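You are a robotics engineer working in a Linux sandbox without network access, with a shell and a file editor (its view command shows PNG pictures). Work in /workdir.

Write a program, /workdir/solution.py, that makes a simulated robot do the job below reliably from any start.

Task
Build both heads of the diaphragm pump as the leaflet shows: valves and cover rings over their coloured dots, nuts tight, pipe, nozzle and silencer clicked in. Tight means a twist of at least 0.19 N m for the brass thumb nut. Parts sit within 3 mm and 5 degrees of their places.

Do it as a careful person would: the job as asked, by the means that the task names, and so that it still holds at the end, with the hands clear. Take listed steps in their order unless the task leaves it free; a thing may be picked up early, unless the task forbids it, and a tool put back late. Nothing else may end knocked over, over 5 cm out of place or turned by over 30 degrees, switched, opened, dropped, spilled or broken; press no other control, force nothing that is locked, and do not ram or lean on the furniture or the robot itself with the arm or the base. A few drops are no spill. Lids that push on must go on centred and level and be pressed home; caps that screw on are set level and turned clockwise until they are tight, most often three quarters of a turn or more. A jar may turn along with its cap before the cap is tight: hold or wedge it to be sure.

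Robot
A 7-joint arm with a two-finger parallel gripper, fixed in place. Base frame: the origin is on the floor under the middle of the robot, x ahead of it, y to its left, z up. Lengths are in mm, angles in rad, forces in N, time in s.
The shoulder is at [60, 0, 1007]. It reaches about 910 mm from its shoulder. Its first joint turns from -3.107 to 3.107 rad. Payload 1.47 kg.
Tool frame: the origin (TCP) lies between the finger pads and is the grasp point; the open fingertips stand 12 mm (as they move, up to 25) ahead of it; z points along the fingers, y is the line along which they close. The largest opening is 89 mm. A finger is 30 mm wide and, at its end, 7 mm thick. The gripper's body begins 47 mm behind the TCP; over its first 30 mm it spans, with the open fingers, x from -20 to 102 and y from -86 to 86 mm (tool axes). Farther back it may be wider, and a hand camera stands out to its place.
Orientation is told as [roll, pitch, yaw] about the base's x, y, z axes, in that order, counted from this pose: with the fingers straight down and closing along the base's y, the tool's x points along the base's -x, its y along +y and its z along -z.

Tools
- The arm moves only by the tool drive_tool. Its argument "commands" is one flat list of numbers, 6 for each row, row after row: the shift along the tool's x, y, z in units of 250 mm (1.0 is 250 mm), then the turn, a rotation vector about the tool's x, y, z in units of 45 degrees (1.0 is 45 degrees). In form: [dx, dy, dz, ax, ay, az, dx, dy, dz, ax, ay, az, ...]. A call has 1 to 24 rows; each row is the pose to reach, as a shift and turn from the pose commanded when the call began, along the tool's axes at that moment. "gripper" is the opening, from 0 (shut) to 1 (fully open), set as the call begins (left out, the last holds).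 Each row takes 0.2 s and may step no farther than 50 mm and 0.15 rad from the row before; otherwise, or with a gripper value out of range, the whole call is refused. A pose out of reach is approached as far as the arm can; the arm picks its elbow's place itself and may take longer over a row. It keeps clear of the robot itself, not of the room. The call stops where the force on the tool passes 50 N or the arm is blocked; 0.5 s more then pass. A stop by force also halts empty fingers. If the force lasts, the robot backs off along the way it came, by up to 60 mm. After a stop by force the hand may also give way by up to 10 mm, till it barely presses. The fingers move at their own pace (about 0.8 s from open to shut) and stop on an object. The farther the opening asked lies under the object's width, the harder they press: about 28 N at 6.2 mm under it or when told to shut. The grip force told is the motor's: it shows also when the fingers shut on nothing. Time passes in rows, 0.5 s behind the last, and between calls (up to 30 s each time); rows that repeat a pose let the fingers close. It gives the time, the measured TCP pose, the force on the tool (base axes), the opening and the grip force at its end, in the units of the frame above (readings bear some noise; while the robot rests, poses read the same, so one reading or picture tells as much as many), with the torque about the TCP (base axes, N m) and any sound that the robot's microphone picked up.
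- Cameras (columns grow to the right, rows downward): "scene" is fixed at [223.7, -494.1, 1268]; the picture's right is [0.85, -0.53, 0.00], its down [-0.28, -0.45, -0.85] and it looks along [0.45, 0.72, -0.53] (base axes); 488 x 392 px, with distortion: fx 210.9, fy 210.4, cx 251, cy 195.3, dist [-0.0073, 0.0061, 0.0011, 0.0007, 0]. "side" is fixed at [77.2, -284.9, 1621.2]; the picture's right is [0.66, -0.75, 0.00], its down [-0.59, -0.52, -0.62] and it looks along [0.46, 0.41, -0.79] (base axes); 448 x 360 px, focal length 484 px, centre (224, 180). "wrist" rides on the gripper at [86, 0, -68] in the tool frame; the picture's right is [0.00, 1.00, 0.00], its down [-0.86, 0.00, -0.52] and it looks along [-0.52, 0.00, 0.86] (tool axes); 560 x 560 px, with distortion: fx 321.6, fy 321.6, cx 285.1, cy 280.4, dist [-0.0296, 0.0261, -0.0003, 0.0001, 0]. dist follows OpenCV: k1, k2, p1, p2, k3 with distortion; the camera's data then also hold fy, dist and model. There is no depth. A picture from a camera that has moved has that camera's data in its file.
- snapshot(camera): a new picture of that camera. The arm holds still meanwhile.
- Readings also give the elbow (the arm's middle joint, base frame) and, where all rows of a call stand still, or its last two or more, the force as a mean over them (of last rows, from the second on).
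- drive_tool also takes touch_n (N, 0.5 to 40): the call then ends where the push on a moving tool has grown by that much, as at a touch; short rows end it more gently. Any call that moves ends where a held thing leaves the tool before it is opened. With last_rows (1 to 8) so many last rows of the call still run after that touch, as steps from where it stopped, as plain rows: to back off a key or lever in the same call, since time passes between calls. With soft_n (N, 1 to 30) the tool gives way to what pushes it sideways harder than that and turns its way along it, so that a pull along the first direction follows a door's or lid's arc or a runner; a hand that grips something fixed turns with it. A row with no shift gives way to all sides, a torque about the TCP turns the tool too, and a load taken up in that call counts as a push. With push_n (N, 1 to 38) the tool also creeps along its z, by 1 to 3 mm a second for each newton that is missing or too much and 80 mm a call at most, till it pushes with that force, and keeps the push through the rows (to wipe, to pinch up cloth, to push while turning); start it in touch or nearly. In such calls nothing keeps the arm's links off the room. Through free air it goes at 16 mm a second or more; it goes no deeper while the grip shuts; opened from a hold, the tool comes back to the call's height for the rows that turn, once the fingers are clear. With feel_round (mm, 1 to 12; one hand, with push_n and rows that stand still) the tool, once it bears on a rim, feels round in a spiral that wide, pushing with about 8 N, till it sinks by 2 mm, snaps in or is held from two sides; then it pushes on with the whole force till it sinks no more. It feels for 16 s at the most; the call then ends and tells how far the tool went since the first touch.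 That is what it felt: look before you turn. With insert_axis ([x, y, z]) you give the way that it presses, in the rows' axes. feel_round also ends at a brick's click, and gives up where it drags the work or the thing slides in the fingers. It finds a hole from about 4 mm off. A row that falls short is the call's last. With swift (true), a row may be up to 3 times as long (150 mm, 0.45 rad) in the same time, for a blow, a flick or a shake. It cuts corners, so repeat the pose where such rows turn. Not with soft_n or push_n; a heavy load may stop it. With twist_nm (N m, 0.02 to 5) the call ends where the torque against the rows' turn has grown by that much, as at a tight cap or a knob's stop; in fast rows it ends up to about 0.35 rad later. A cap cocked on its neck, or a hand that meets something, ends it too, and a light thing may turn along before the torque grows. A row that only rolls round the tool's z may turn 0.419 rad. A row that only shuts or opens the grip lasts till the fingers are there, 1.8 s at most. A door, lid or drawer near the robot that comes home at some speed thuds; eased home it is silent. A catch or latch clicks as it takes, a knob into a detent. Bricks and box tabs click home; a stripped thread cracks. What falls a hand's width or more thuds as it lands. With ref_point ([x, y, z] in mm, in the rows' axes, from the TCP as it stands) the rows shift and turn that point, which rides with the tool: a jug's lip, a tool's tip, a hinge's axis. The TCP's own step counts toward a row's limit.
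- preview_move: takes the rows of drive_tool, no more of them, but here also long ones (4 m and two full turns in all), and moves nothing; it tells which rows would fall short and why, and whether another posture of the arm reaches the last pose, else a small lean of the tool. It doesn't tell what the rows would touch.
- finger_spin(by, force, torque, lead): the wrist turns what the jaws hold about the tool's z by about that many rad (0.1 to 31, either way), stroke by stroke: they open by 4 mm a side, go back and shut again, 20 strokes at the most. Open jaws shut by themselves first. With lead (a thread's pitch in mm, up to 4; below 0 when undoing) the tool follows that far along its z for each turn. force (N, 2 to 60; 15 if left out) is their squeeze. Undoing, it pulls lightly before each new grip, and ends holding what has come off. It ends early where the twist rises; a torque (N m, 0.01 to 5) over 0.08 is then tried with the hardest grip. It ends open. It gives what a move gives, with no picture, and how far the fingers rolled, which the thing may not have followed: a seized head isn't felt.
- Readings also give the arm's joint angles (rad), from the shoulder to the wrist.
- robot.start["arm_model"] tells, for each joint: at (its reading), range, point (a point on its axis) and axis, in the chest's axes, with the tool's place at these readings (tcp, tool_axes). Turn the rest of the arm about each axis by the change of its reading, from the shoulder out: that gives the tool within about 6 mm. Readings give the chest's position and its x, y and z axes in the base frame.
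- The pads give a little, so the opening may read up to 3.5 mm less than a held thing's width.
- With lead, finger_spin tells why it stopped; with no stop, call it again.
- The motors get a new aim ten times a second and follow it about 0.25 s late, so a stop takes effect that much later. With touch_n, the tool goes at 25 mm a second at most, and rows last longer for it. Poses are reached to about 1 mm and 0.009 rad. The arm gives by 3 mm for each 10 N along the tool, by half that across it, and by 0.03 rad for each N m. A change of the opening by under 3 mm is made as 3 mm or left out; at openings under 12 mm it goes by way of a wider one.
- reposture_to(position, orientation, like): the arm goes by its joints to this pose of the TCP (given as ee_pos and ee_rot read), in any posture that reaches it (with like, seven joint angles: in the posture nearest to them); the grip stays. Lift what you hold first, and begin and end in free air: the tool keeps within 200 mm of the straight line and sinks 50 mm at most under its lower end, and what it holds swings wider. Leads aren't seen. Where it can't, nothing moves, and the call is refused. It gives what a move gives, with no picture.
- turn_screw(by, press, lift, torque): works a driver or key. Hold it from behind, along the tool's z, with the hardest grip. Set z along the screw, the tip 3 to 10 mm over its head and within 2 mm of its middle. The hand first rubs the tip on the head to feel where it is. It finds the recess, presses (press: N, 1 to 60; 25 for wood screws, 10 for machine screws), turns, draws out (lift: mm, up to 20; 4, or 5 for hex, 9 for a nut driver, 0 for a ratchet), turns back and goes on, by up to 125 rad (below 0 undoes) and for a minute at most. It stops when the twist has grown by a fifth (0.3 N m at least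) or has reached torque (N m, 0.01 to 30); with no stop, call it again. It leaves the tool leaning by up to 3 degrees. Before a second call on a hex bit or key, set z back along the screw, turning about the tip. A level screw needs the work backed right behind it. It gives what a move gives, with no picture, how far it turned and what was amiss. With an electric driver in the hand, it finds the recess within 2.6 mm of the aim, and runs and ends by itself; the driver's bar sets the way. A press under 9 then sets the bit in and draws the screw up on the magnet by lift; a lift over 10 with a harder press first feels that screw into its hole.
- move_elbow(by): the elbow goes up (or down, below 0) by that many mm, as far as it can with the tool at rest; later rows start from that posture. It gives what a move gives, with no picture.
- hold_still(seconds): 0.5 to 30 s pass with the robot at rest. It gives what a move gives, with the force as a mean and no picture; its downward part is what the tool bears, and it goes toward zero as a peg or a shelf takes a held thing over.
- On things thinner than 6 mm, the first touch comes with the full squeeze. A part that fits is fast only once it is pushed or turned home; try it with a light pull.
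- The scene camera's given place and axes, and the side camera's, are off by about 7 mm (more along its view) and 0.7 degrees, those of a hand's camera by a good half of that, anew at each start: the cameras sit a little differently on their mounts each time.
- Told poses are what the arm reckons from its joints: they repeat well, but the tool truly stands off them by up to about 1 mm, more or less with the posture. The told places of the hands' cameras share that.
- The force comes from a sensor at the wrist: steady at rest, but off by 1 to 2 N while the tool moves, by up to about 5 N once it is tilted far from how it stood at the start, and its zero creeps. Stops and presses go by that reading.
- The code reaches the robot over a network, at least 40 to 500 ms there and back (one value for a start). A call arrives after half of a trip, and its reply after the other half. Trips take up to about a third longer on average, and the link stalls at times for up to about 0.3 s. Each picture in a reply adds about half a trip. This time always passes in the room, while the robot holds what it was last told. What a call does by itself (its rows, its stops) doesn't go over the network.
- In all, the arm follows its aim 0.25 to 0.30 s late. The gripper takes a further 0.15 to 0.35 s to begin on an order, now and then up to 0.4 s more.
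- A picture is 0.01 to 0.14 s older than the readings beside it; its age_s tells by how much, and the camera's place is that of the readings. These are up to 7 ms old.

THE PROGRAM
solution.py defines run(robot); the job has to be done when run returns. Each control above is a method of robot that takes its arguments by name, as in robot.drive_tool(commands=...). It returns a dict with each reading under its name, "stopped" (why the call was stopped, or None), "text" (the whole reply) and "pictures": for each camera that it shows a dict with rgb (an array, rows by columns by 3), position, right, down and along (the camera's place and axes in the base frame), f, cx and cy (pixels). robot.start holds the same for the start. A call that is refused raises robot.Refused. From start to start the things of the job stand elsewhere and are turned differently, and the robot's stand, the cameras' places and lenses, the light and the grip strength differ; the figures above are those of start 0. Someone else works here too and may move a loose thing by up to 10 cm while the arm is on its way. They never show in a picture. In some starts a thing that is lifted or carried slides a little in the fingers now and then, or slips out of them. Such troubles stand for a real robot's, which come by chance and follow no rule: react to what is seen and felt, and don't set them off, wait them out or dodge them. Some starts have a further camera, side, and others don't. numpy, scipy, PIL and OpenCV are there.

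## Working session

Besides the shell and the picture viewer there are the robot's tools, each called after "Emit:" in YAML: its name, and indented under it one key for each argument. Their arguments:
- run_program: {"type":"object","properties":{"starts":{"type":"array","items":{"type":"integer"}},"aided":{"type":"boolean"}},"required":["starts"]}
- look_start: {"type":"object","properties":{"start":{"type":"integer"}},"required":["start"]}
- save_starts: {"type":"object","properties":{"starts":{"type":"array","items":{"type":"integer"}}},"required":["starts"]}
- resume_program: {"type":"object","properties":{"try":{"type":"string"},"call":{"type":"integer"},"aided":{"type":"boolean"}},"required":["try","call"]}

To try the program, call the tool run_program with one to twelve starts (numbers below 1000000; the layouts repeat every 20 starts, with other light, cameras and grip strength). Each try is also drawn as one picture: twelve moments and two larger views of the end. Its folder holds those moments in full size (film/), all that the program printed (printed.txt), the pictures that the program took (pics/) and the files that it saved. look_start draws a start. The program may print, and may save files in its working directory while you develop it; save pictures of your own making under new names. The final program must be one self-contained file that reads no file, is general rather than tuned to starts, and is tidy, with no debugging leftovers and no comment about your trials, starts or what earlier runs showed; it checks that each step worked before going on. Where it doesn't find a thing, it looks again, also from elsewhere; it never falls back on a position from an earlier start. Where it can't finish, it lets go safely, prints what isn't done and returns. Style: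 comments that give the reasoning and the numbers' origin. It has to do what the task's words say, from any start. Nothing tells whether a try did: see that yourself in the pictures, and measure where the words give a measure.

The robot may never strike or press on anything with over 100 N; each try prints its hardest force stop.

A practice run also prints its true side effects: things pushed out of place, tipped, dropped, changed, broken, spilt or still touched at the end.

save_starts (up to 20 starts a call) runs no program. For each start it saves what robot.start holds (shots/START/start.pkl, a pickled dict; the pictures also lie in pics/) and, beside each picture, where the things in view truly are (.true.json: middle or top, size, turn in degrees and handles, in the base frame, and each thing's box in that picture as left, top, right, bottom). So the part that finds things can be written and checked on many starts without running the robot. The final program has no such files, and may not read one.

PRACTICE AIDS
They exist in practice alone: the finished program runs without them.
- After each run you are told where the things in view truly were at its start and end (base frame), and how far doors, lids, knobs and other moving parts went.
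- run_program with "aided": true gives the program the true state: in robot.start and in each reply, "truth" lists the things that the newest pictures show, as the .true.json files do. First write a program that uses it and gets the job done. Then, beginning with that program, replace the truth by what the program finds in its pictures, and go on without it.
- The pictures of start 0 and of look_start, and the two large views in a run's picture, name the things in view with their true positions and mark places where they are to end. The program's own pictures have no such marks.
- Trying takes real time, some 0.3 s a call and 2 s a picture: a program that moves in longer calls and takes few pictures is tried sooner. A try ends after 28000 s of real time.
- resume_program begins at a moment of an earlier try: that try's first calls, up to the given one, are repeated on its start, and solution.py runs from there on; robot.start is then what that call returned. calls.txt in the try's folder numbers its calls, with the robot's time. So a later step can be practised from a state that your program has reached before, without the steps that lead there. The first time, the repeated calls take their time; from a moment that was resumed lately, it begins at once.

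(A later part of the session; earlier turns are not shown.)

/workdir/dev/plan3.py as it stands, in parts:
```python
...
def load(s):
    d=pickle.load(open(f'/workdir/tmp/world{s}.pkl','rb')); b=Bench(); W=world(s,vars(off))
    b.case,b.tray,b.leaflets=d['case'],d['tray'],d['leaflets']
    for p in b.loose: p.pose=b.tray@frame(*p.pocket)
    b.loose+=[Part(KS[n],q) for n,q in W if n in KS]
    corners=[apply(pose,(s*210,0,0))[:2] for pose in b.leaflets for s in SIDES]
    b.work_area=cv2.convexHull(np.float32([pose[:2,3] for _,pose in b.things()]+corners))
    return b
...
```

```bash
cd /workdir; cat src/60_bench.py
```

```text
# ---------------------------------------------------------------------------
# What stands where
# ---------------------------------------------------------------------------

class Part:
    """A part that is not fitted yet; pocket is its place on the tray, as long as it stands there."""

    def __init__(self, kind, pose, pocket=None):
        self.kind, self.pose, self.pocket = kind, pose, pocket
        self.is_fast = False        # whether it has been screwed tight or has snapped in
        self.pressings = 0

    @property
    def is_upright(self):
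        return lean_of(self.pose) < 0.1


def assembly_of(seats):
    shape = CASE
    for seat in seats:
        shape = shape.joined(seat.kind.shape, seat.offset)
    return shape


class Bench:
    """The poses of the crankcase, the tray, the leaflet and the parts.

    The loose parts' poses are known; the lost ones have the pose where they were last, or None.
    """

    def __init__(self):
        self.steps, self.fitted = leaflet_steps(), []
        self.z, self.case, self.tray, self.leaflets = BENCH_Z, None, None, []
        self.is_measured = False        # whether z and the camera have been calibrated
        self.loose, self.lost = [Part(kind, None, np.array([x, y, TRAY_H])) for kind, x, y in POCKETS], []
        self.first_views, self.first_things, self.work_area = None, None, None
        self.searched = []      # places where a close look has found nothing
        self.barred = []        # poses at which a part could not be put down
        self.spent = []         # tool poses in which a grip has failed, or a drag has been tried

    def open_seats(self):
        """Those of the first step that is not done."""
        steps = ([seat for seat in step if seat not in self.fitted] for step in self.steps)
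        return next((seats for seats in steps if seats), [])

    def things(self, without=None, fitted=None):
        """The shapes and poses of all that the hand can pass over."""
        things = ([(assembly_of(self.fitted if fitted is None else fitted), self.case), (TRAY, self.tray)]
                  + [(part.kind.shape, part.pose) for part in self.loose if part is not without])
        return [(shape, pose) for shape, pose in things if pose is not None]

    def walls(self):
        """What the hand has to go round."""
        return [(LEAFLET, pose) for pose in self.leaflets] + [COLUMN]

    def obstacles(self, without=None, fitted=None):
        return self.things(without, fitted) + self.walls()

    def middles(self, wanted=None):
        """Those of the loose and the fitted parts, or of one kind of them."""
        known = ([(part.kind, part.pose) for part in self.loose]
                 + [(seat.kind, self.case @ seat.pose) for seat in self.fitted])
        return np.array([apply(pose, kind.middle) for kind, pose in known if wanted in (None, kind)]).reshape(-1, 3)

    def take(self, part):
        self.loose, self.lost = ([other for other in parts if other is not part] for parts in (self.loose, self.lost))
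        part.pocket = None

    def lose(self, part, pose):
        self.take(part)
        part.pose = pose
        self.lost.append(part)

    def leave(self, part, pose):
        self.take(part)
        part.pose = pose
        self.loose.append(part)

    # -- Reading a survey ---------------------------------------------------

    def find_case(self, views, correction):
        """Tries where it stood before, then the places that look like it, with the plates that it bears.

        The arm's errors differ with its posture, so each survey gets a camera
        correction of its own, which is returned.
        """
        plates = [item for seat in self.fitted if seat.kind.is_plate
                  for item in shifted(seat.kind.patches, seat.offset)]
        pattern = Pattern(CASE_PATCHES + plates, DECK + 20 * bool(plates), 4, 2 * PI, (0.6, 1, 1), border=3)
        guesses = [pose for _, pose in candidates(views, pattern, self.z, 0.3)[:40]]
        for guess in guesses if self.case is None else [self.case] + guesses:
            found, case, share = calibrate(views, assembly_of(self.fitted), guess, correction, 1)
            log("   case?", guess[:2, 3], np.degrees(yaw_of(guess)), share, found[:3, 3])  #DEV
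            # The pump shows over 0.8 of its edges, other places under 0.3.
            if share > 0.55:
                # A close look is better than a survey, which may be 3 mm off.
                if self.case is None or apart(case, self.case) > 4 or abs(yaw_of(inverse(case) @ self.case)) > 0.02:
                    self.case = frame(*case[:2, 3], self.z, yaw_of(case))
                return found
        raise Trouble("the crankcase was not found")

    def find_tray(self, views):
        """Finds the leaflet, and the tray with the parts that stand in it."""
        others = [(assembly_of(self.fitted), self.case)]
        self.leaflets = find_leaflet(views, self.z, others, self.case) or self.leaflets
        others += self.walls()
        parts, shape, patches = [part for part in self.loose if part.pocket is not None], TRAY, TRAY_PATCHES
        for part in parts:
            shape = shape.joined(part.kind.shape, part.pocket)
            patches = patches + shifted(part.kind.patches, part.pocket)
        known = Fit(views, shape, self.tray, [3, 3, 0, 0, 0, 0.03], others) if self.tray is not None else None
        found = [(known.share, known.pose)] if known and known.share > 0.6 else find(
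            views, shape, Pattern(patches, TRAY_H + 5, 4, 2 * PI), self.z, others, [self.case])
        if not found:
            raise Trouble("the tray was not found")
        self.tray = found[0][1]
        for part in parts:
            part.pose = self.tray @ frame(*part.pocket)

    def standing(self, views, kind):
        """Merits and poses of what looks like an upright part of that kind, and is not on the map."""
        return find(views, kind.shape, kind.pattern, self.z, self.obstacles(), (self.case, self.tray))

    def find_parts(self, views):
        """Finds the parts as they were laid out; the larger go first, since they bear spots like the small ones."""
        wanted = [seat.kind for step in self.steps for seat in step]
        for kind in (BLUE_COVER, SILVER_COVER, BLOCK, NUT, GREEN_VALVE, RED_VALVE):
            log("  find", kind.name)  #DEV
            poses = [pose for _, pose in self.standing(views, kind)[:wanted.count(kind)]]
            self.loose += [Part(kind, pose) for pose in poses]
            self.lost += [Part(kind, None) for _ in range(wanted.count(kind) - len(poses))]
        self.first_views, self.first_things = views, self.things()
        # Whatever lies within the ring of these things is bench.
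        corners = [apply(pose, (s * 210, 0, 0))[:2] for pose in self.leaflets for s in SIDES]
        self.work_area = cv2.convexHull(np.float32([pose[:2, 3] for _, pose in self.first_things] + corners))

    def check_parts(self, views):
        """Gives up the parts that a later survey doesn't show in their places."""
        for part in list(self.loose):
            fit = Fit(views, part.kind.shape, part.pose, [2, 2, 0, 0, 0, 0.02], self.obstacles(part),
                      level_pivot(part.kind, part.pose), (3, 2, 1.5))
            log("   check", part.kind.name, part.pose[:2, 3], fit.step[:2], fit.share, fit.count)  #DEV
            if fit.share < 0.5 or np.linalg.norm(fit.step[:2]) > 4:
                self.lose(part, part.pose)

    def likely_feet(self, views, part):
        """Where to look for a lost part, the likeliest place first.

        That is where it seems to stand, or where its colours show now and didn't
        at first, on the bench or on top of something, not far from where it was last.
        """
        pattern, things = part.kind.pattern, self.things()
        scores, yaws = match_pattern(views, pattern, self.z, things + self.walls(), things)
        first_things = self.first_things
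        before, _ = match_pattern(self.first_views, pattern, self.z, first_things + self.walls(), first_things)
        scores -= 0.5 * np.maximum(cv2.dilate(before, np.ones((5, 5))), 0)
        last = None
        rated = [(merit - 0.8, pose[:3, 3]) for merit, pose in self.standing(views, part.kind)]
        if part.pose is not None:
            last = foot_of(part.kind, part.pose)
            last[2] = min(last[2], ground(last[:1], last[1:2], self.z, things)[0])
            seats = [self.case @ seat.pose for seat in self.open_seats() if seat.kind is part.kind]
            rated += [(0.3, last)] + [(0.6, foot_of(part.kind, seat)) for seat in seats if apart(seat, part.pose) < 8]
        twins = self.middles(part.kind)[:, :2]
        for score, pose in peaks(scores, yaws, pattern, self.z, 0.15):
            if remoteness(pose, (self.case, self.tray)) < 0.5 and is_vacant(pose[:2, 3], twins):
                foot = np.r_[pose[:2, 3], ground(pose[:1, 3], pose[1:2, 3], self.z, things)]
                rated.append((score - (0 if last is None else np.linalg.norm(foot - last) / 800), foot))
        rated = [(score - 0.3 * sum(np.linalg.norm(foot - other) < 8 for other in self.searched), foot)
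                 for score, foot in rated]
        log("   likely", part.kind.name, [(round(float(a), 2), b.round().tolist()) for a, b in sorted(rated, key=itemgetter(0), reverse=True)[:5]])  #DEV
        return [foot for _, foot in sorted(rated, key=itemgetter(0), reverse=True)]

    # -- Choosing the next move ---------------------------------------------

    def site_of(self, part, fitted=None):
        return Site(part.kind, part.pose, self.obstacles(part, fitted), self.z, spent=self.spent)

    def seat_site(self, seat, part):
        return Site(seat.kind, self.case @ seat.pose, self.obstacles(part), self.z, seat)

    def seat_under(self, part):
        """The open seat that the part has already entered, or None."""
        for seat in self.open_seats():
            off = inverse(self.case @ seat.pose) @ part.pose
            is_turned = part.kind.period and abs(wrap(yaw_of(off) * 2 * PI / part.kind.period)) > 0.2
            if (seat.kind is part.kind and part.is_upright and not is_turned
                    and np.linalg.norm(off[:2, 3]) < 3.5 and off[2, 3] < seat.rest + 2.5):
                return seat
        return None

    def choose(self):
        """A part for an open seat, and the plan to fit it (None if it has to be moved aside first).

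        A fallen part goes first; then the one nearest to the crankcase, since
        the heads will only grow over it. One that is awkward to take waits till its neighbours are gone.
        """
        seats = self.open_seats()
        parts = sorted((part for part in self.loose if any(seat.kind is part.kind for seat in seats)),
                       key=lambda part: (part.is_upright, clearance(part.pose[None, :3, 3], [(CASE, self.case)], 1000)))
        if not parts:
            raise Trouble(f"no {seats[0].kind.name} was found")
        options = []
        for part in parts:
            source = self.site_of(part)
            plan = min((Plan([source, self.seat_site(seat, part)]) for seat in seats if seat.kind is part.kind),
                       key=lambda plan: plan.cost)
            if not plan.grip and (not part.is_upright or Plan([source]).grip):
                return part, None
            if plan.grip and plan.grip.cost + source.rate(plan.grip)[0] < 4.5:
                return part, plan
            options.append((part, plan))
        part, plan = min(options, key=lambda option: option[1].cost)
        return part, plan if plan.grip else None

    def crowded_part(self):
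        """A part that is clearly easier to take now than when its step comes, or None."""
        for number, step in enumerate(self.steps):
            built = [seat for earlier in self.steps[:number] for seat in earlier]
            for part in self.loose:
                if part.pocket is None and part.kind in [seat.kind for seat in step]:
                    later = Plan([self.site_of(part, built)]).cost
                    if later > 3 and Plan([self.site_of(part)]).cost < later - 1:
                        return part
        return None

    def depth_inside(self, point):
        return cv2.pointPolygonTest(self.work_area, (float(point[0]), float(point[1])), True)

    def free_spots(self, part):
        """Costs and poses of spots with room round them, well inside the work area and easy to reach."""
        obstacles, rated = self.obstacles(part), []
        for x, y in product(range(0, 700, 20), range(-600, 600, 20)):
            spot, inside = frame(x, y, self.z), self.depth_inside((x, y))
            if inside > 15 and 280 < radius_of(spot) < 640 and all(apart(spot, other) > 90 for other in self.barred):
                room = clearance(np.array([[x, y, self.z + 10]]), obstacles, min(inside + 60, 110))
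                if room > part.kind.radius + 6:
                    rated.append((0.001 * apart(spot, part.pose) - 0.05 * room, spot))
        spots = []
        for cost, spot in sorted(rated, key=itemgetter(0)):
            if all(apart(spot, other) > 45 for _, other in spots):
                spots.append((cost, spot))
        return spots[:14]

    def place_for(self, part, grip, pose, rest=None):
        """The best place to leave the part from that grip, or None; pose is its frame over the bench's origin.

        With rest given, the next move counts too: fitting the part, or turning it further.
        """
        seat = next(seat for step in self.steps for seat in step if seat.kind is part.kind and seat not in self.fitted)
        obstacles, target = self.obstacles(part), self.seat_site(seat, part)
        sites = [(cost, Site(part.kind, spot @ frame(yaw=yaw) @ pose, obstacles, self.z))
                 for cost, spot in self.free_spots(part) for yaw in np.arange(16) * PI / 8]
        rated = sorted(((cost + site.cost_of(grip, site.pose), site) for cost, site in sites), key=itemgetter(0))
        rated, options = [(cost, site) for cost, site in rated if cost < np.inf], []
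        for cost, site in rated if rest is not None else ():
            if len(options) < 6:
                cost += (min(site.rate(onward)[0] for onward in turning_grips(part.kind, rest)) if rest
                         else Plan([site, target]).cost)
                options += [(cost, site)] if cost < np.inf else []
        return min(options or rated, key=itemgetter(0))[1].pose if rated else None

    def plan_aside(self, part):
        """A grip, and the part's frames where it lies and on a free spot; or None if it can't be taken.

        It ends as nearly upright as one grip can turn it.
        """
        source = self.site_of(part)
        for rest, ways in enumerate(ways_to_rest(part.kind)):
            grip, pose = best_way(ways, source) or (None, None)
            end = self.place_for(part, grip, pose, rest) if grip else None
            if end is not None:
                log("   aside plan", rest, grip.cost, source.rate(grip)[0], grip.width, [np.degrees(tool_angles(q @ grip.tool)).round() for q in (source.rate(grip)[1], end)])  #DEV
                return grip, source.rate(grip)[1], end
        return None

    def ways_out(self, site):
        """Merits and level shifts that slide a part toward the open and into easy reach, the best first.

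        It may glide along what it lies against, but not into it, nor out of the work area.
        Across its axis, a round part would roll out from under the fingers.
        """
        skin, rated = apply(site.pose, site.kind.shape.skin), []
        least_room, least_depth = clearance(skin, site.obstacles, 1) - 1.5, min(self.depth_inside(site.target), 15) - 2
        for angle in np.arange(16) * PI / 8:
            way = np.array([np.cos(angle), np.sin(angle), 0])
            merit = 0 if site.kind.is_plate else 5 * abs(way @ site.pose[:3, 2])
            for length in range(10, 81, 10):
                room, end = clearance(skin + length * way, site.obstacles, 50), site.target + length * way
                if room < least_room or self.depth_inside(end) < least_depth:
                    break
                strain = max(abs(radius_of(frame(*end)) - 460) - 180, 0)
                rated.append((merit + 0.3 * room + 0.05 * length - 0.1 * strain, length * way))
        return sorted(rated, key=itemgetter(0), reverse=True)

    def plan_drag(self, part):
        """The tool's poses before and after it drags the part by its top, or None."""
        site, least, best = self.site_of(part), np.inf, None
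        starts = dragging_poses(site)[:60]
        for (merit, shift), (cost, start) in product(self.ways_out(site), starts):
            way = [frame(*share * shift) @ raised(start, -2) for share in (1, 0.5, 0.75, 0.25)]
            if cost - merit < least and all(site.pose_cost(tool, 0) < np.inf for tool in way):
                least, best = cost - merit, (start, frame(*shift) @ start)
        return best

    def neighbours(self, part):
        """The loose parts that may keep the fingers off it, the nearest first."""
        skin = apply(part.pose, part.kind.shape.skin)
        rated = [(clearance(skin, [(other.kind.shape, other.pose)], 40), other) for other in self.loose]
        return [other for room, other in sorted(rated, key=itemgetter(0)) if room < 40 and other is not part]
```

```bash
cd /workdir; cat src/40_arm.py; cat src/00_about.py; python3 - <<'E'
from PIL import Image, ImageDraw
import json
names=['636','644','648','659','662','665','668','671','674','677','681','692']
W=Image.new('RGB',(4*400,3*400))
for i,n in enumerate(names):
    im=Image.open(f'runs/035_start235/pics/{n}_wrist.png').convert('RGB').resize((400,400))
    j=json.load(open(f'runs/035_start235/pics/{n}_wrist.json'))
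    ImageDraw.Draw(im).text((5,5),n+' '+str([round(v) for v in j['position']]),fill=(255,255,0))
    W.paste(im,(i%4*400,i//4*400))
W.save('tmp/m235.png')
E
```

```text
# ---------------------------------------------------------------------------
# The arm
# ---------------------------------------------------------------------------

FULL_GAP = 89.0
EMPTY_GAP = 7.0                         # wider than a stud, narrower than any part
FINGERS_DOWN = np.diag([-1.0, 1.0, -1.0])
SHOULDER = np.array([60.0, 0.0, 1007.0])
SHORTEST, LONGEST = 150.0, 635.0        # the usual stretch, short of the folded and the straight arm (649)
LIGHT_TOUCH = 4.5                       # N; the reading is off by up to 2 N while the tool moves
FOREARM = surface(*post(0, 0, -250, 50, 60)[0], 40)
GIVE = np.array([0.15, 0.15, 0.3])      # mm for each N, by the data sheet


class Trouble(Exception):
    """A step did not go as it should."""


def tip_reach(gap):
    """How far the fingertips stand ahead of the TCP.

    The fingers swing on 55 mm links: 12 mm when open, 25 mm at the most.
    """
    return np.sqrt(55 ** 2 - (gap / 2 - 9) ** 2) - 30


@lru_cache(maxsize=None)
def hand_shape(gap):
    """The fingers and the body in the tool frame; the fingers' steps were measured by touch."""
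    tip, pad, widest = tip_reach(gap), gap / 2, 66 + 0.23 * gap
    solids = box((-20, -widest, -77), (20, widest, -47))
    for below, above, thick, wide in ((0, 6, 7, 15), (6, 42, 16, 15), (42, 55, 24, 20),
                                      (55, 59, 32, 20), (59, 63, 40, 20), (63, tip + 47, 48, 20)):
        outer = min(pad + thick, widest)
        if above > below:
            solids += box((-wide, pad, tip - above), (wide, outer, tip - below))
            solids += box((-wide, -outer, tip - above), (wide, -pad, tip - below))
    return Shape([], solids)


def hand_solids(gap):
    """The fingers, the body and the camera's bracket; the housing (felt at x = -56); the camera and the wrist."""
    return (hand_shape(gap).solids + box((20, -20, -77), (110, 20, -62)), box((-61, -62, -140), (45, 62, -77)),
            box((45, -20, -122), (110, 20, -77)) + box((-61, -62, -290), (45, 62, -140)))


@lru_cache(maxsize=None)
def hand_points(gap):
    """Points on the whole hand; near the fingers they are too close together to miss a stud."""
    return np.concatenate([surface(*solid, spacing)
                           for solids, spacing in zip(hand_solids(gap), (5, 7, 15)) for solid in solids])


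@lru_cache(maxsize=None)
def fingertip_points(gap):
    return hand_points(gap)[hand_points(gap)[:, 2] > tip_reach(gap) - 12]


@lru_cache(maxsize=None)
def hand_corners(gap):
    return np.concatenate([surface(*solid, 1000) for solids in hand_solids(gap) for solid in solids])


def tool_pose(position, yaw, pitch=0.0, roll=0.0):
    """The fingers point down; the camera looks toward yaw, and straight down at a pitch of 0.54."""
    return pose_of(position, Rotation.from_euler("ZYX", [yaw, pitch, roll]).as_matrix() @ FINGERS_DOWN)


def tool_angles(pose):
    """Yaw, pitch and roll."""
    return Rotation.from_matrix(pose[:3, :3] @ FINGERS_DOWN).as_euler("ZYX")


def bearing(position):
    return np.arctan2(position[1] - SHOULDER[1], position[0] - SHOULDER[0])


def radius_of(pose):
    return np.linalg.norm(pose[:2, 3] - SHOULDER[:2])


def angle_about(axis, start, end):
    return np.arctan2(axis @ np.cross(start, end), start @ end)


def posture(pose):
    """The joint angles for a tool pose with the elbow straight up, and the stretch of the two long links.

    Lengths and bends are from the arm's model. The forearm ends 76 mm off the
    tool's axis, on a side that depends on its own direction, hence the rounds.
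    """
    upper_arm, forearm = 297.7, 351.2
    fingers, wrist = pose[:3, 2], apply(pose, (0, 0, -246.7)) - SHOULDER
    ahead = unit(wrist * [1, 1, 0])
    for _ in range(5):
        outward = unit(ahead - (ahead @ fingers) * fingers)
        end = wrist - 76 * outward
        stretch, turn = np.linalg.norm(end), np.arctan2(end[1], end[0])
        at_shoulder, at_wrist = (np.arccos(np.clip((a * a + stretch ** 2 - b * b) / (2 * a * stretch), -1, 1))
                                 for a, b in ((upper_arm, forearm), (forearm, upper_arm)))
        slope = np.arccos(end[2] / stretch)
        upper, lower = slope - at_shoulder - 0.177, slope + at_wrist + 0.2225
        ahead = np.array([np.sin(lower) * np.cos(turn), np.sin(lower) * np.sin(turn), np.cos(lower)])
    roll = angle_about(ahead, np.array([-np.sin(turn), np.cos(turn), 0]), np.cross(ahead, fingers))
    return np.array([turn, upper, 0, lower - upper, roll, np.arccos(ahead @ fingers),
                     angle_about(fingers, outward, pose[:3, 0])]), stretch


def is_easy(pose):
    """Whether the arm holds the pose freely.

    Leaning back by 0.75, the elbow meets the mast on the robot's stand. The wrist
    locks where the sixth joint is straight and flips over beyond that; the seventh stops at 3.05.
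    """
    joints, stretch = posture(pose)
    return (SHORTEST <= stretch <= LONGEST + 6 and joints[1] > -0.68
            and abs(joints[4]) < 1.7 and 0.3 < joints[5] < 2.6 and abs(joints[6]) < 2.9)


def arm_points(pose, gap):
    """Points on the hand, and on a forearm 120 mm thick, which comes low when the hand leans."""
    turn, upper, _, bend = posture(pose)[0][:4]
    forearm = frame(yaw=turn) @ tilted(0, upper + bend)
    outward = unit(forearm[:3, 2] - (forearm[:3, 2] @ pose[:3, 2]) * pose[:3, 2])
    forearm[:3, 3] = apply(pose, (0, 0, -246.7)) - 76 * outward
    return np.vstack([apply(pose, hand_points(round(gap))), apply(forearm, FOREARM)])


def drawn_in(pose, by):
    """The pose moved toward the robot on the level."""
    angle = bearing(pose[:3, 3])
    return frame(-by * np.cos(angle), -by * np.sin(angle)) @ pose


def within_reach(pose):
    """The pose moved toward the robot or away from it, as far as the arm's stretch needs."""
    for _ in range(3):
        stretch = posture(pose)[1]
        pose = drawn_in(pose, stretch - np.clip(stretch, SHORTEST + 5, LONGEST))
    return pose


def aimed_at(point, distance, wrist, pitch):
    """The tool pose whose camera looks at point from that distance, with about that angle in the last joint."""
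    camera = tool_pose((0, 0, 0), bearing(point) + PI - wrist, pitch) @ MOUNT
    return within_reach(frame(*(point - distance * camera[:3, 2] - camera[:3, 3])) @ camera @ inverse(MOUNT))


def path_between(start, goal, step, turn_step=0.12):
    """Poses on a straight line up to goal; the hand turns the way that the last joint allows."""
    angles = tool_angles(start)
    change, shift = tool_angles(goal) - angles, goal[:3, 3] - start[:3, 3]
    joints = posture(goal)[0] - posture(start)[0]
    change[0] = joints[0] - joints[6] + wrap(change[0] - joints[0] + joints[6])
    # The wrist, 250 mm behind the tool, cuts 3 mm off the arc where the fingers' direction turns by 0.3.
    lean = max(np.linalg.norm(pose[:2, 2]) for pose in (start, goal))
    sway = np.linalg.norm(change * (lean, 1, 1))
    count = int(np.ceil(max(np.linalg.norm(shift) / step, np.linalg.norm(change) / turn_step, sway / 0.3, 1)))
    return [tool_pose(start[:3, 3] + shift * share, *(angles + change * share))
            for share in np.arange(1, count + 1) / count]


class Arm:
    """Moves by absolute poses.

    Rows count from the commanded pose, which is kept as aim: the arm lands
    within 0.3 mm of it at random, so correcting by the readings would only add noise.
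    """

    def __init__(self, robot):
        self.robot = robot
        self.correction = np.eye(4)
        self.holds = False      # whether a part should be in the fingers
        self.snaps = 0          # how many push fits have been heard to snap
        self.mount, self.offset = MOUNT, np.zeros(6)
        self.sightings = []     # for each picture: the tool's pose as it was read, and the camera's
        self.note(robot.start)

    def note(self, reply, aim=None):
        """Takes in a reply's readings. Returns why the call was stopped, or None."""
        self.reply = reply
        self.gap = reply["finger_gap"]
        self.force = np.array(reply["contact_force"], float)
        self.snaps += "snap" in str(reply.get("heard"))
        self.reading = tool_pose(reply["ee_pos"], *reply["ee_rot"][::-1])
        self.pose = nudged(self.reading, self.offset)
        self.aim = self.pose if aim is None or reply.get("stopped") else aim
        if self.holds and (self.gap < EMPTY_GAP or "left the tool" in (reply.get("stopped") or "")):
            self.holds = False
            raise Trouble("the part slipped out of the fingers")
        return reply.get("stopped")

    @property
    def position(self):
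        return self.pose[:3, 3]

    def look(self):
        """A picture, once the arm has come to rest."""
        self.note(self.robot.hold_still(seconds=0.5), self.aim)
        view = View(self.robot.snapshot(camera="wrist")["pictures"]["wrist"], self.gap, self.correction, self.mount)
        self.sightings.append((self.reading, view.told))
        log("    offset", (view.tool - self.pose)[:3, 3], (view.tool - self.aim)[:3, 3], self.offset[:3], (self.mount - MOUNT)[:3, 3])  #DEV
        self.pose = view.tool
        # A call that pushes by itself leaves the commanded pose some mm from the aim.
        if np.linalg.norm(self.position - self.aim[:3, 3]) > 1.3:
            self.aim = self.pose
        return view

    def reconcile(self):
        """Makes the tool's reading and the pictures tell the same pose.

        The reading is off by a steady millimetre or so in the base frame, and the camera's
        mount by up to 4 mm in the tool frame. As the hand turns, the two can be told apart.
        """
        pairs = [(reading, told @ inverse(MOUNT)) for reading, told in self.sightings]
        # Both errors are expected to be some ten times a reading's noise.
        slopes = np.vstack([np.c_[np.eye(3), reading[:3, :3]] for reading, _ in pairs] + [0.1 * np.eye(6)])
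        misses = np.concatenate([(seen - reading)[:3, 3] for reading, seen in pairs] + [np.zeros(6)])
        errors = np.linalg.lstsq(slopes, misses, rcond=None)[0]
        turns = Rotation.from_matrix([seen[:3, :3] @ reading[:3, :3].T for reading, seen in pairs])
        self.mount, self.offset = frame(*errors[3:]) @ MOUNT, np.r_[errors[:3], turns.as_rotvec().mean(axis=0)]

    def drive(self, poses, **options):
        """One call through these poses. Returns why it stopped early, or None."""
        back = inverse(self.aim)
        rows = [np.r_[step[:3, 3] / 250, Rotation.from_matrix(step[:3, :3]).as_rotvec() / (PI / 4)]
                for step in (back @ pose for pose in poses)]
        reply = self.robot.drive_tool(commands=np.ravel(rows).tolist(), **options)
        is_short = "out of reach" in reply["text"]
        stopped = self.note(reply, None if is_short or "push_n" in options else poses[-1])
        log("   drive", len(rows), options, self.position, self.position - poses[-1][:3, 3], self.force, self.gap, np.array(self.reply["joint angles"])[[2, 3, 6]], extra(self.reply))  #DEV
        if is_short:
            raise Trouble("a pose was out of reach")
        return stopped

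    def move(self, goal, step=40.0, **options):
        """Goes to goal, step mm a row. Returns why it stopped early, or None."""
        while True:
            path = path_between(self.aim, goal, step)
            # The last pose is repeated, so that the lagging arm has arrived when it is read.
            stopped = self.drive(path + path[-1:] if len(path) < 24 else path[:22], **options)
            if stopped or len(path) < 24:
                return stopped

    def go(self, goal, step=40.0, **options):
        """A move on which nothing should be met."""
        stopped = self.move(goal, step, **options)
        if stopped:
            raise Trouble(f"a move was stopped: {stopped}")

    def shift(self, by):
        """Shifts the aim, so that a push which is already there is kept."""
        return self.drive([frame(*by) @ self.aim] * 2)

    def set_gap(self, gap):
        self.drive([self.aim], gripper=float(np.clip(gap / FULL_GAP, 0, 1)))

    def swing(self, goal):
        """Goes to goal by the joints. Rows would let the elbow drift sideways and down."""
        if self.sightings:
            self.reconcile()
        read = nudged(goal, -self.offset)
        try:
            stopped = self.note(self.robot.reposture_to(
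                position=read[:3, 3].tolist(), orientation=tool_angles(read)[::-1].tolist(),
                like=posture(goal)[0].tolist()), goal)
        except self.robot.Refused:
            # Close to the robot there may be no way by the joints; rows steer the elbow round the mast.
            stopped = self.move(goal)
        log("   swing", self.position, self.position - goal[:3, 3], self.gap, np.array(self.reply["joint angles"]) - posture(goal)[0], self.reply["clock"], extra(self.reply))  #DEV
        if stopped:
            raise Trouble(f"a move was stopped: {stopped}")

    def glide(self, goal):
        """Swings to goal in legs so short that they stay within about 6 mm of the straight line."""
        for pose in path_between(self.aim, goal, 120, 0.9):
            self.swing(pose)
"""Builds both heads of the diaphragm pump, in the leaflet's order.

1. Survey: the wrist camera looks over the bench from eight places. Things are
   found by their colours from above, and measured by fitting their edges. The
   crankcase also serves to calibrate the camera and the bench's height.
2. Each part is measured again, gripped, carried low to its seat and fed in by
   touch. Nuts are spun on up to a torque, and push fits pressed till they snap.
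   A last picture checks that the part is home.
3. A part that has been moved or has slipped is looked for anew. It is then
   dragged into the open, stood up or set on a free spot, as the need is.

The wrist camera does all the seeing: the fixed ones are off by 7 mm, and a
plate has 0.7 mm of play on its studs.
"""
```

View /workdir/tmp/m235.png

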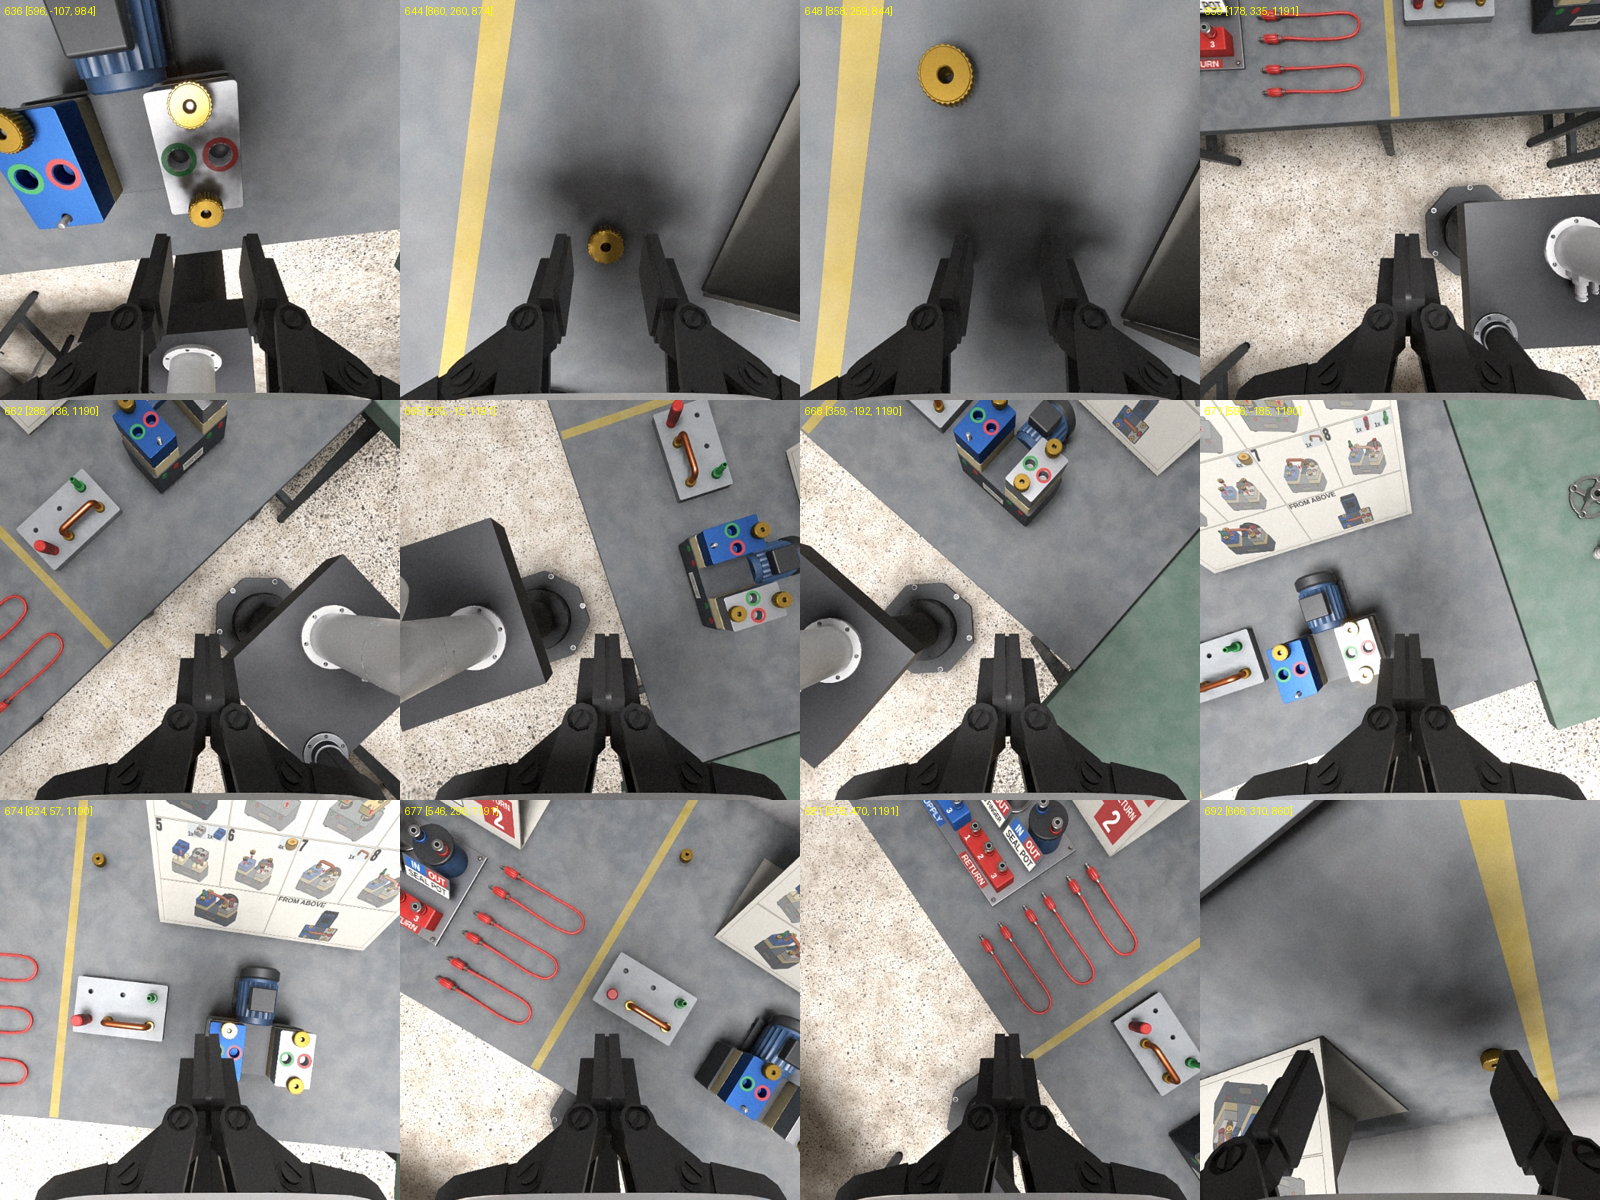

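```bash
cd /workdir; python3 - <<'E'
from PIL import Image, ImageDraw
import glob
starts=[229,230,231,233,234,236,237,239,243,252,258]
W=Image.new('RGB',(4*440,3*440))
for i,s in enumerate(starts):
    f=sorted(glob.glob(f'runs/035_start{s}/pics/*_wrist.png'),key=lambda p:int(p.split('/')[-1].split('_')[0]))[-1]
    im=Image.open(f).convert('RGB').resize((440,440))
    ImageDraw.Draw(im).text((5,5),str(s),fill=(255,255,0))
    W.paste(im,(i%4*440,i//4*440))
W.save('tmp/ends035.png')
E
ls runs/035_start229/film; cat dev/far1.py; cat dev/stuck3.py | head -60; ls dev shots | head -120
```

```text
00_0s.png
01_54s.png
02_122s.png
03_195s.png
04_270s.png
05_408s.png
06_560s.png
07_775s.png
08_1062s.png
09_1455s.png
10_1782s.png
11_2057s.png
import sys,time; sys.path.insert(0,'/workdir/dev')
from plan3 import *
def sample_case(seed):
    rng=np.random.default_rng(seed); s=int(rng.integers(20)); b=load(s); b.loose=[p for p in b.loose if p.pocket is not None and p.kind is not DIAPHRAGM]
    kind=(NUT,RED_VALVE)[int(rng.integers(2))]; b.fitted=sum(b.steps,[])[:13 if kind is NUT else 6]
    L=b.leaflets[0]; F=frame(*L[:2,3],b.z,yaw_of(L))
    for _ in range(3000):
        xy=rng.uniform((-470,-150),(-30,45)); pose=F@frame(*xy); pt=raised(pose,5)[None,:3,3]
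        if xy[1]>-30 and xy[0]>-230: continue
        if radius_of(pose)<850 and clearance(pt,[(TRAY,b.tray)],99)>34 and clearance(pt,[(CASE,b.case)],99)>27 and clearance(pt,[(LEAFLET,L)],99)>30: break
    part=Part(kind,frame(*pose[:3,3])); b.loose.append(part); return s,b,part,xy,pt
if __name__=='__main__':
  t00=time.time()
  for seed in range(int(sys.argv[1]),10000):
    if time.time()-t00>float(sys.argv[2]): break
    t0=time.time(); s,b,part,xy,pt=sample_case(seed); site=b.site_of(part)
    plan=Plan([site]); res=f'up {plan.cost:.0f}'
    if not plan.grip:
        res='NONE'
        for rest,ways in enumerate(ways_to_rest(part.kind)):
            w=best_way(ways,site)
            if w: res=f'hold rest{rest} {site.rate(w[0])[0]:.0f} {np.degrees(tool_angles(site.rate(w[0])[1]@w[0].tool)).round()}'; break
    print(seed,s,part.kind.name[:5],xy.round(),'r',round(radius_of(part.pose)),'tray',round(clearance(pt,[(TRAY,b.tray)],999)),'case',round(clearance(pt,[(CASE,b.case)],999)),'leaf',round(clearance(pt,[(LEAFLET,b.leaflets[0])],999)),res,round(time.time()-t0),flush=True)
import sys; sys.path.insert(0,'/workdir/dev')
from plan4 import *
for a in sys.argv[1:]:
    s,n,seed=map(int,a.split(',')); b,part,lie,room=case(s,n,seed)
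    site=b.site_of(part); loc=apply(inverse(b.case),site.target); lt=apply(inverse(b.tray),site.target)
    skin=apply(part.pose,part.kind.shape.skin)
    print(a,part.kind.name,lie,'case',loc.round(),'tray',lt.round(),'r',round(radius_of(part.pose)),'room',[round(clearance(skin,[t],99)) for t in b.obstacles(part)][:2],'caseyaw-bearing',round(np.degrees(wrap(yaw_of(b.case)-bearing(site.target)))),'starts',len(dragging_poses(site)),'ways',len(b.ways_out(site)))
    n=0; best=[]
    for yaw,pitch,roll in product(np.arange(24)*PI/12,np.arange(-8,9)*0.15,np.arange(-4,5)*0.2):
        tool=tool_pose((0,0,0),yaw,pitch,roll); tips=apply(tool,fingertip_points(0))
        tool=frame(*site.target-tips[tips[:,2]<tips[:,2].min()+1.5].mean(axis=0))@tool
        if apply(tool,hand_corners(0))[:,2].min()>b.z+3 and pose_cost(raised(tool,-2),0,site.obstacles,site.target)<np.inf: best.append((round(np.degrees(yaw)),round(pitch,2),round(roll,2)))
    print('   ',len(best),sorted(best,key=lambda x:abs(x[1])+abs(x[2]))[:8],flush=True)
dev:
base.py
build.sh
cal1.py
cal2.py
col.py
det.py
det2.py
devhead.py
dims.py
ed.py
exam1.py
exam2.py
exam3.py
exam4.py
exdump.py
far1.py
grips.py
leaf2.py
leaf3.py
map1.py
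mkx.py
mos.py
mounts.py
off.py
offs.py
offs2.py
offs3.py
ov.py
plan1.py
plan2.py
plan3.py
plan4.py
prof.py
replay.py
stat.py
state.py
stuck.py
stuck2.py
stuck3.py
sum.py
surv.py
surv2.py
surv3.py
surv4.py
t1.py
t10.py
t11.py
t12.py
t13.py
t14.py
t15.py
t16.py
t17.py
t18.py
t19.py
t2.py
t20.py
t21.py
t22.py
t3.py
t4.py
t5.py
t6.py
t7.py
t8.py
t9.py
tmp1.py
truth.py
v.py
vis.py
wall.py
worlds.py
x_drag.py
x_drop.py
x_lay.py
x_near.py
x_state.py
x_torque.py
x_torque2.py

shots:
0
1
10
11
12
13
14
15
16
17
18
19
2
3
4
5
6
7
8
9
```

View /workdir/tmp/ends035.png

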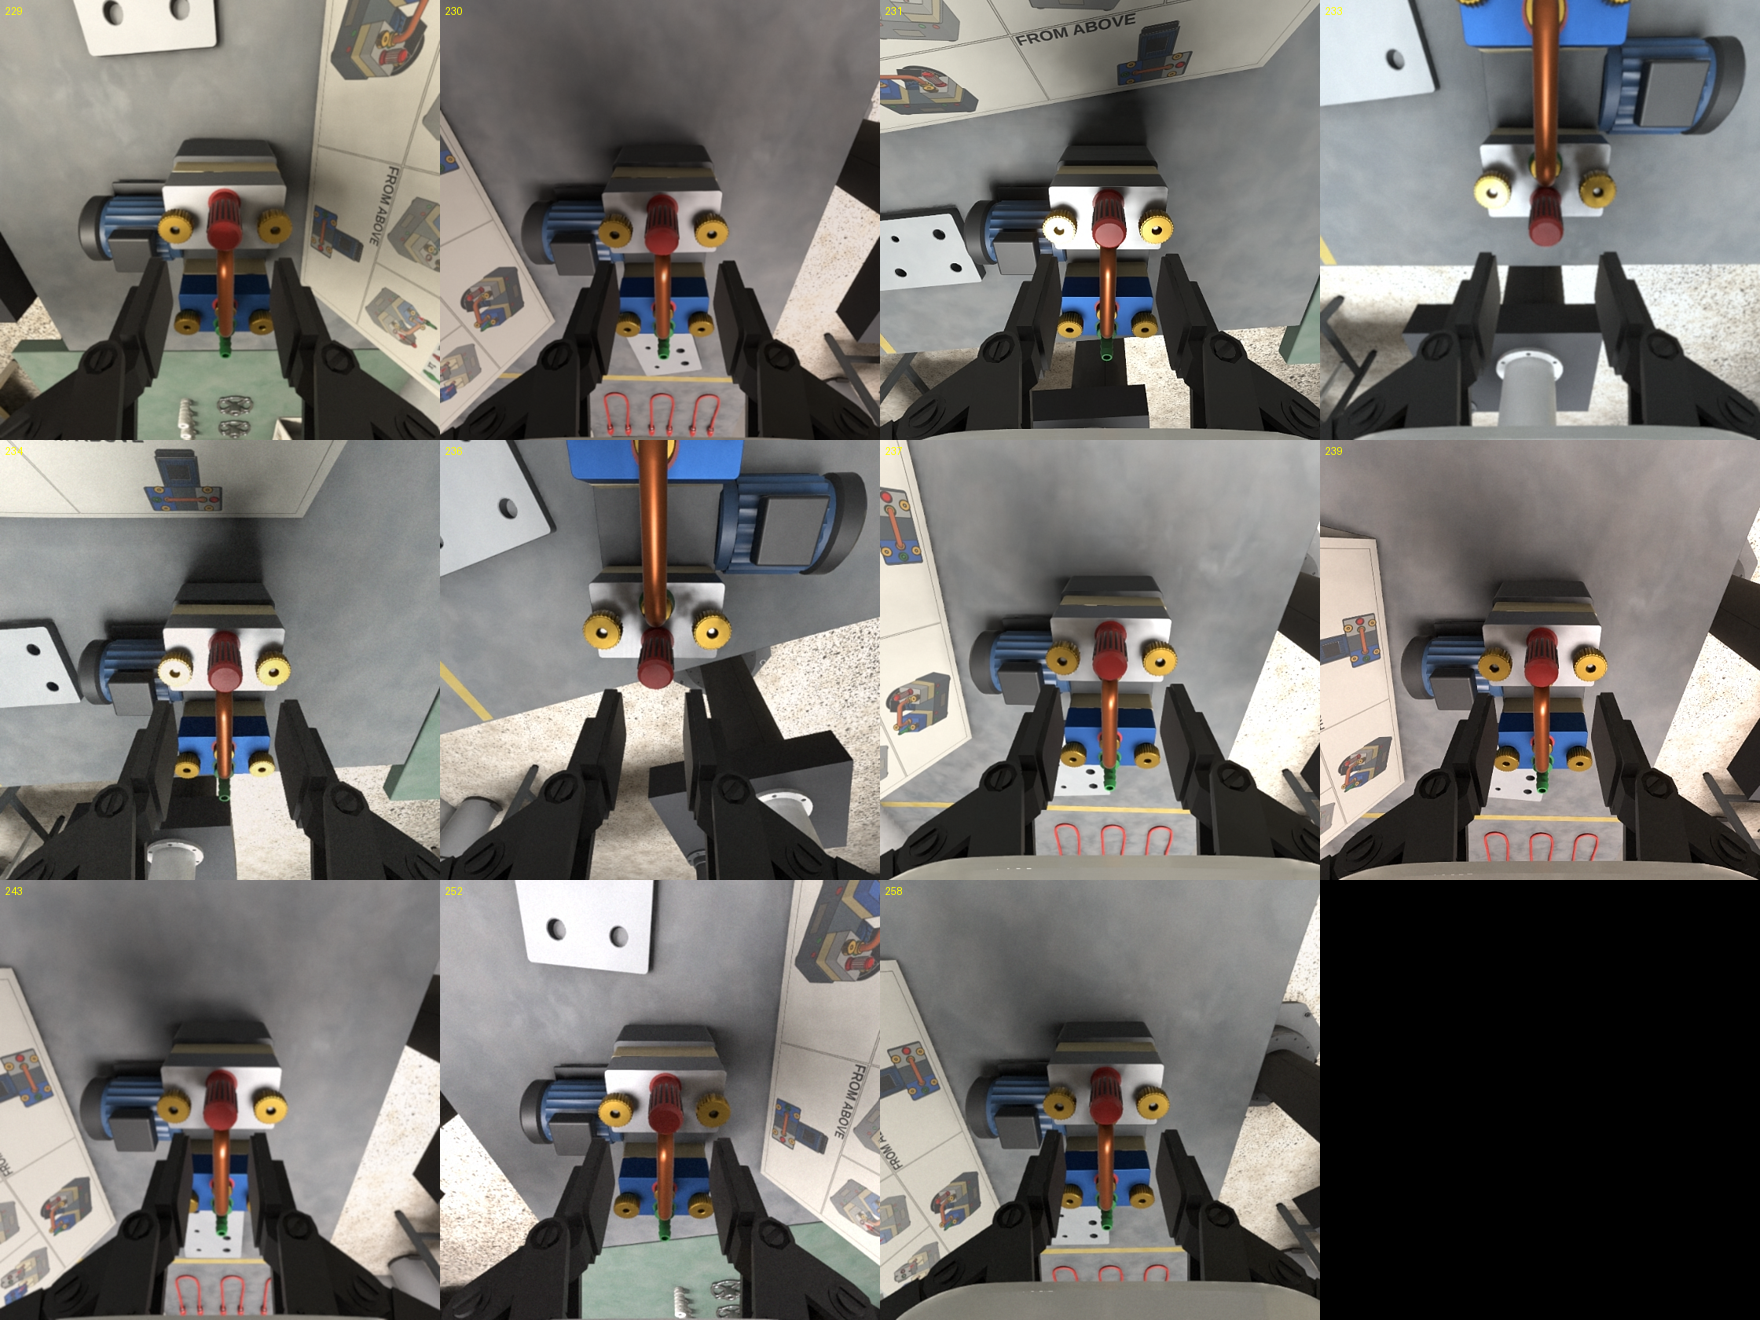

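```bash
cd /workdir; python3 - <<'E'
from PIL import Image, ImageDraw
import glob
W=Image.new('RGB',(4*400,2*400))
for r,s in enumerate([233,236]):
    fs=sorted(glob.glob(f'runs/035_start{s}/pics/*_wrist.png'),key=lambda p:int(p.split('/')[-1].split('_')[0]))
    ims=[Image.open(f).convert('RGB') for f in (fs[-7],fs[-6],fs[-3])]+[Image.open(f'runs/035_start{s}/film.png').convert('RGB').crop((760,600,1160,1000))]
    for i,im in enumerate(ims):
        im=im.resize((400,400)); ImageDraw.Draw(im).text((5,5),str(s),fill=(255,255,0)); W.paste(im,(i*400,r*400))
W.save('tmp/ends035b.png')
E
python3 - <<'E'
import json,glob,numpy as np
for s in range(20):
    P={}
    for f in glob.glob(f'/workdir/shots/{s}/pics/*.true.json'):
        d=json.load(open(f))
        things=d if isinstance(d,list) else d.get('things',d)
        for t in things:
            m=t.get('middle') or t.get('top')
            if m is not None: P[(t['name'],round(m[0]),round(m[1]))]=m
    rs=sorted([(round(float(np.hypot(m[0]-60,m[1]))),k[0]) for k,m in P.items() if any(w in k[0] for w in ('nut','valve','cover'))],reverse=True)
    print(s,rs[:4])
E
```

```text
0 []
1 []
2 []
3 []
4 []
5 []
6 []
7 []
8 []
9 []
10 []
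11 []
12 []
13 []
14 []
15 []
16 []
17 []
18 []
19 []
```

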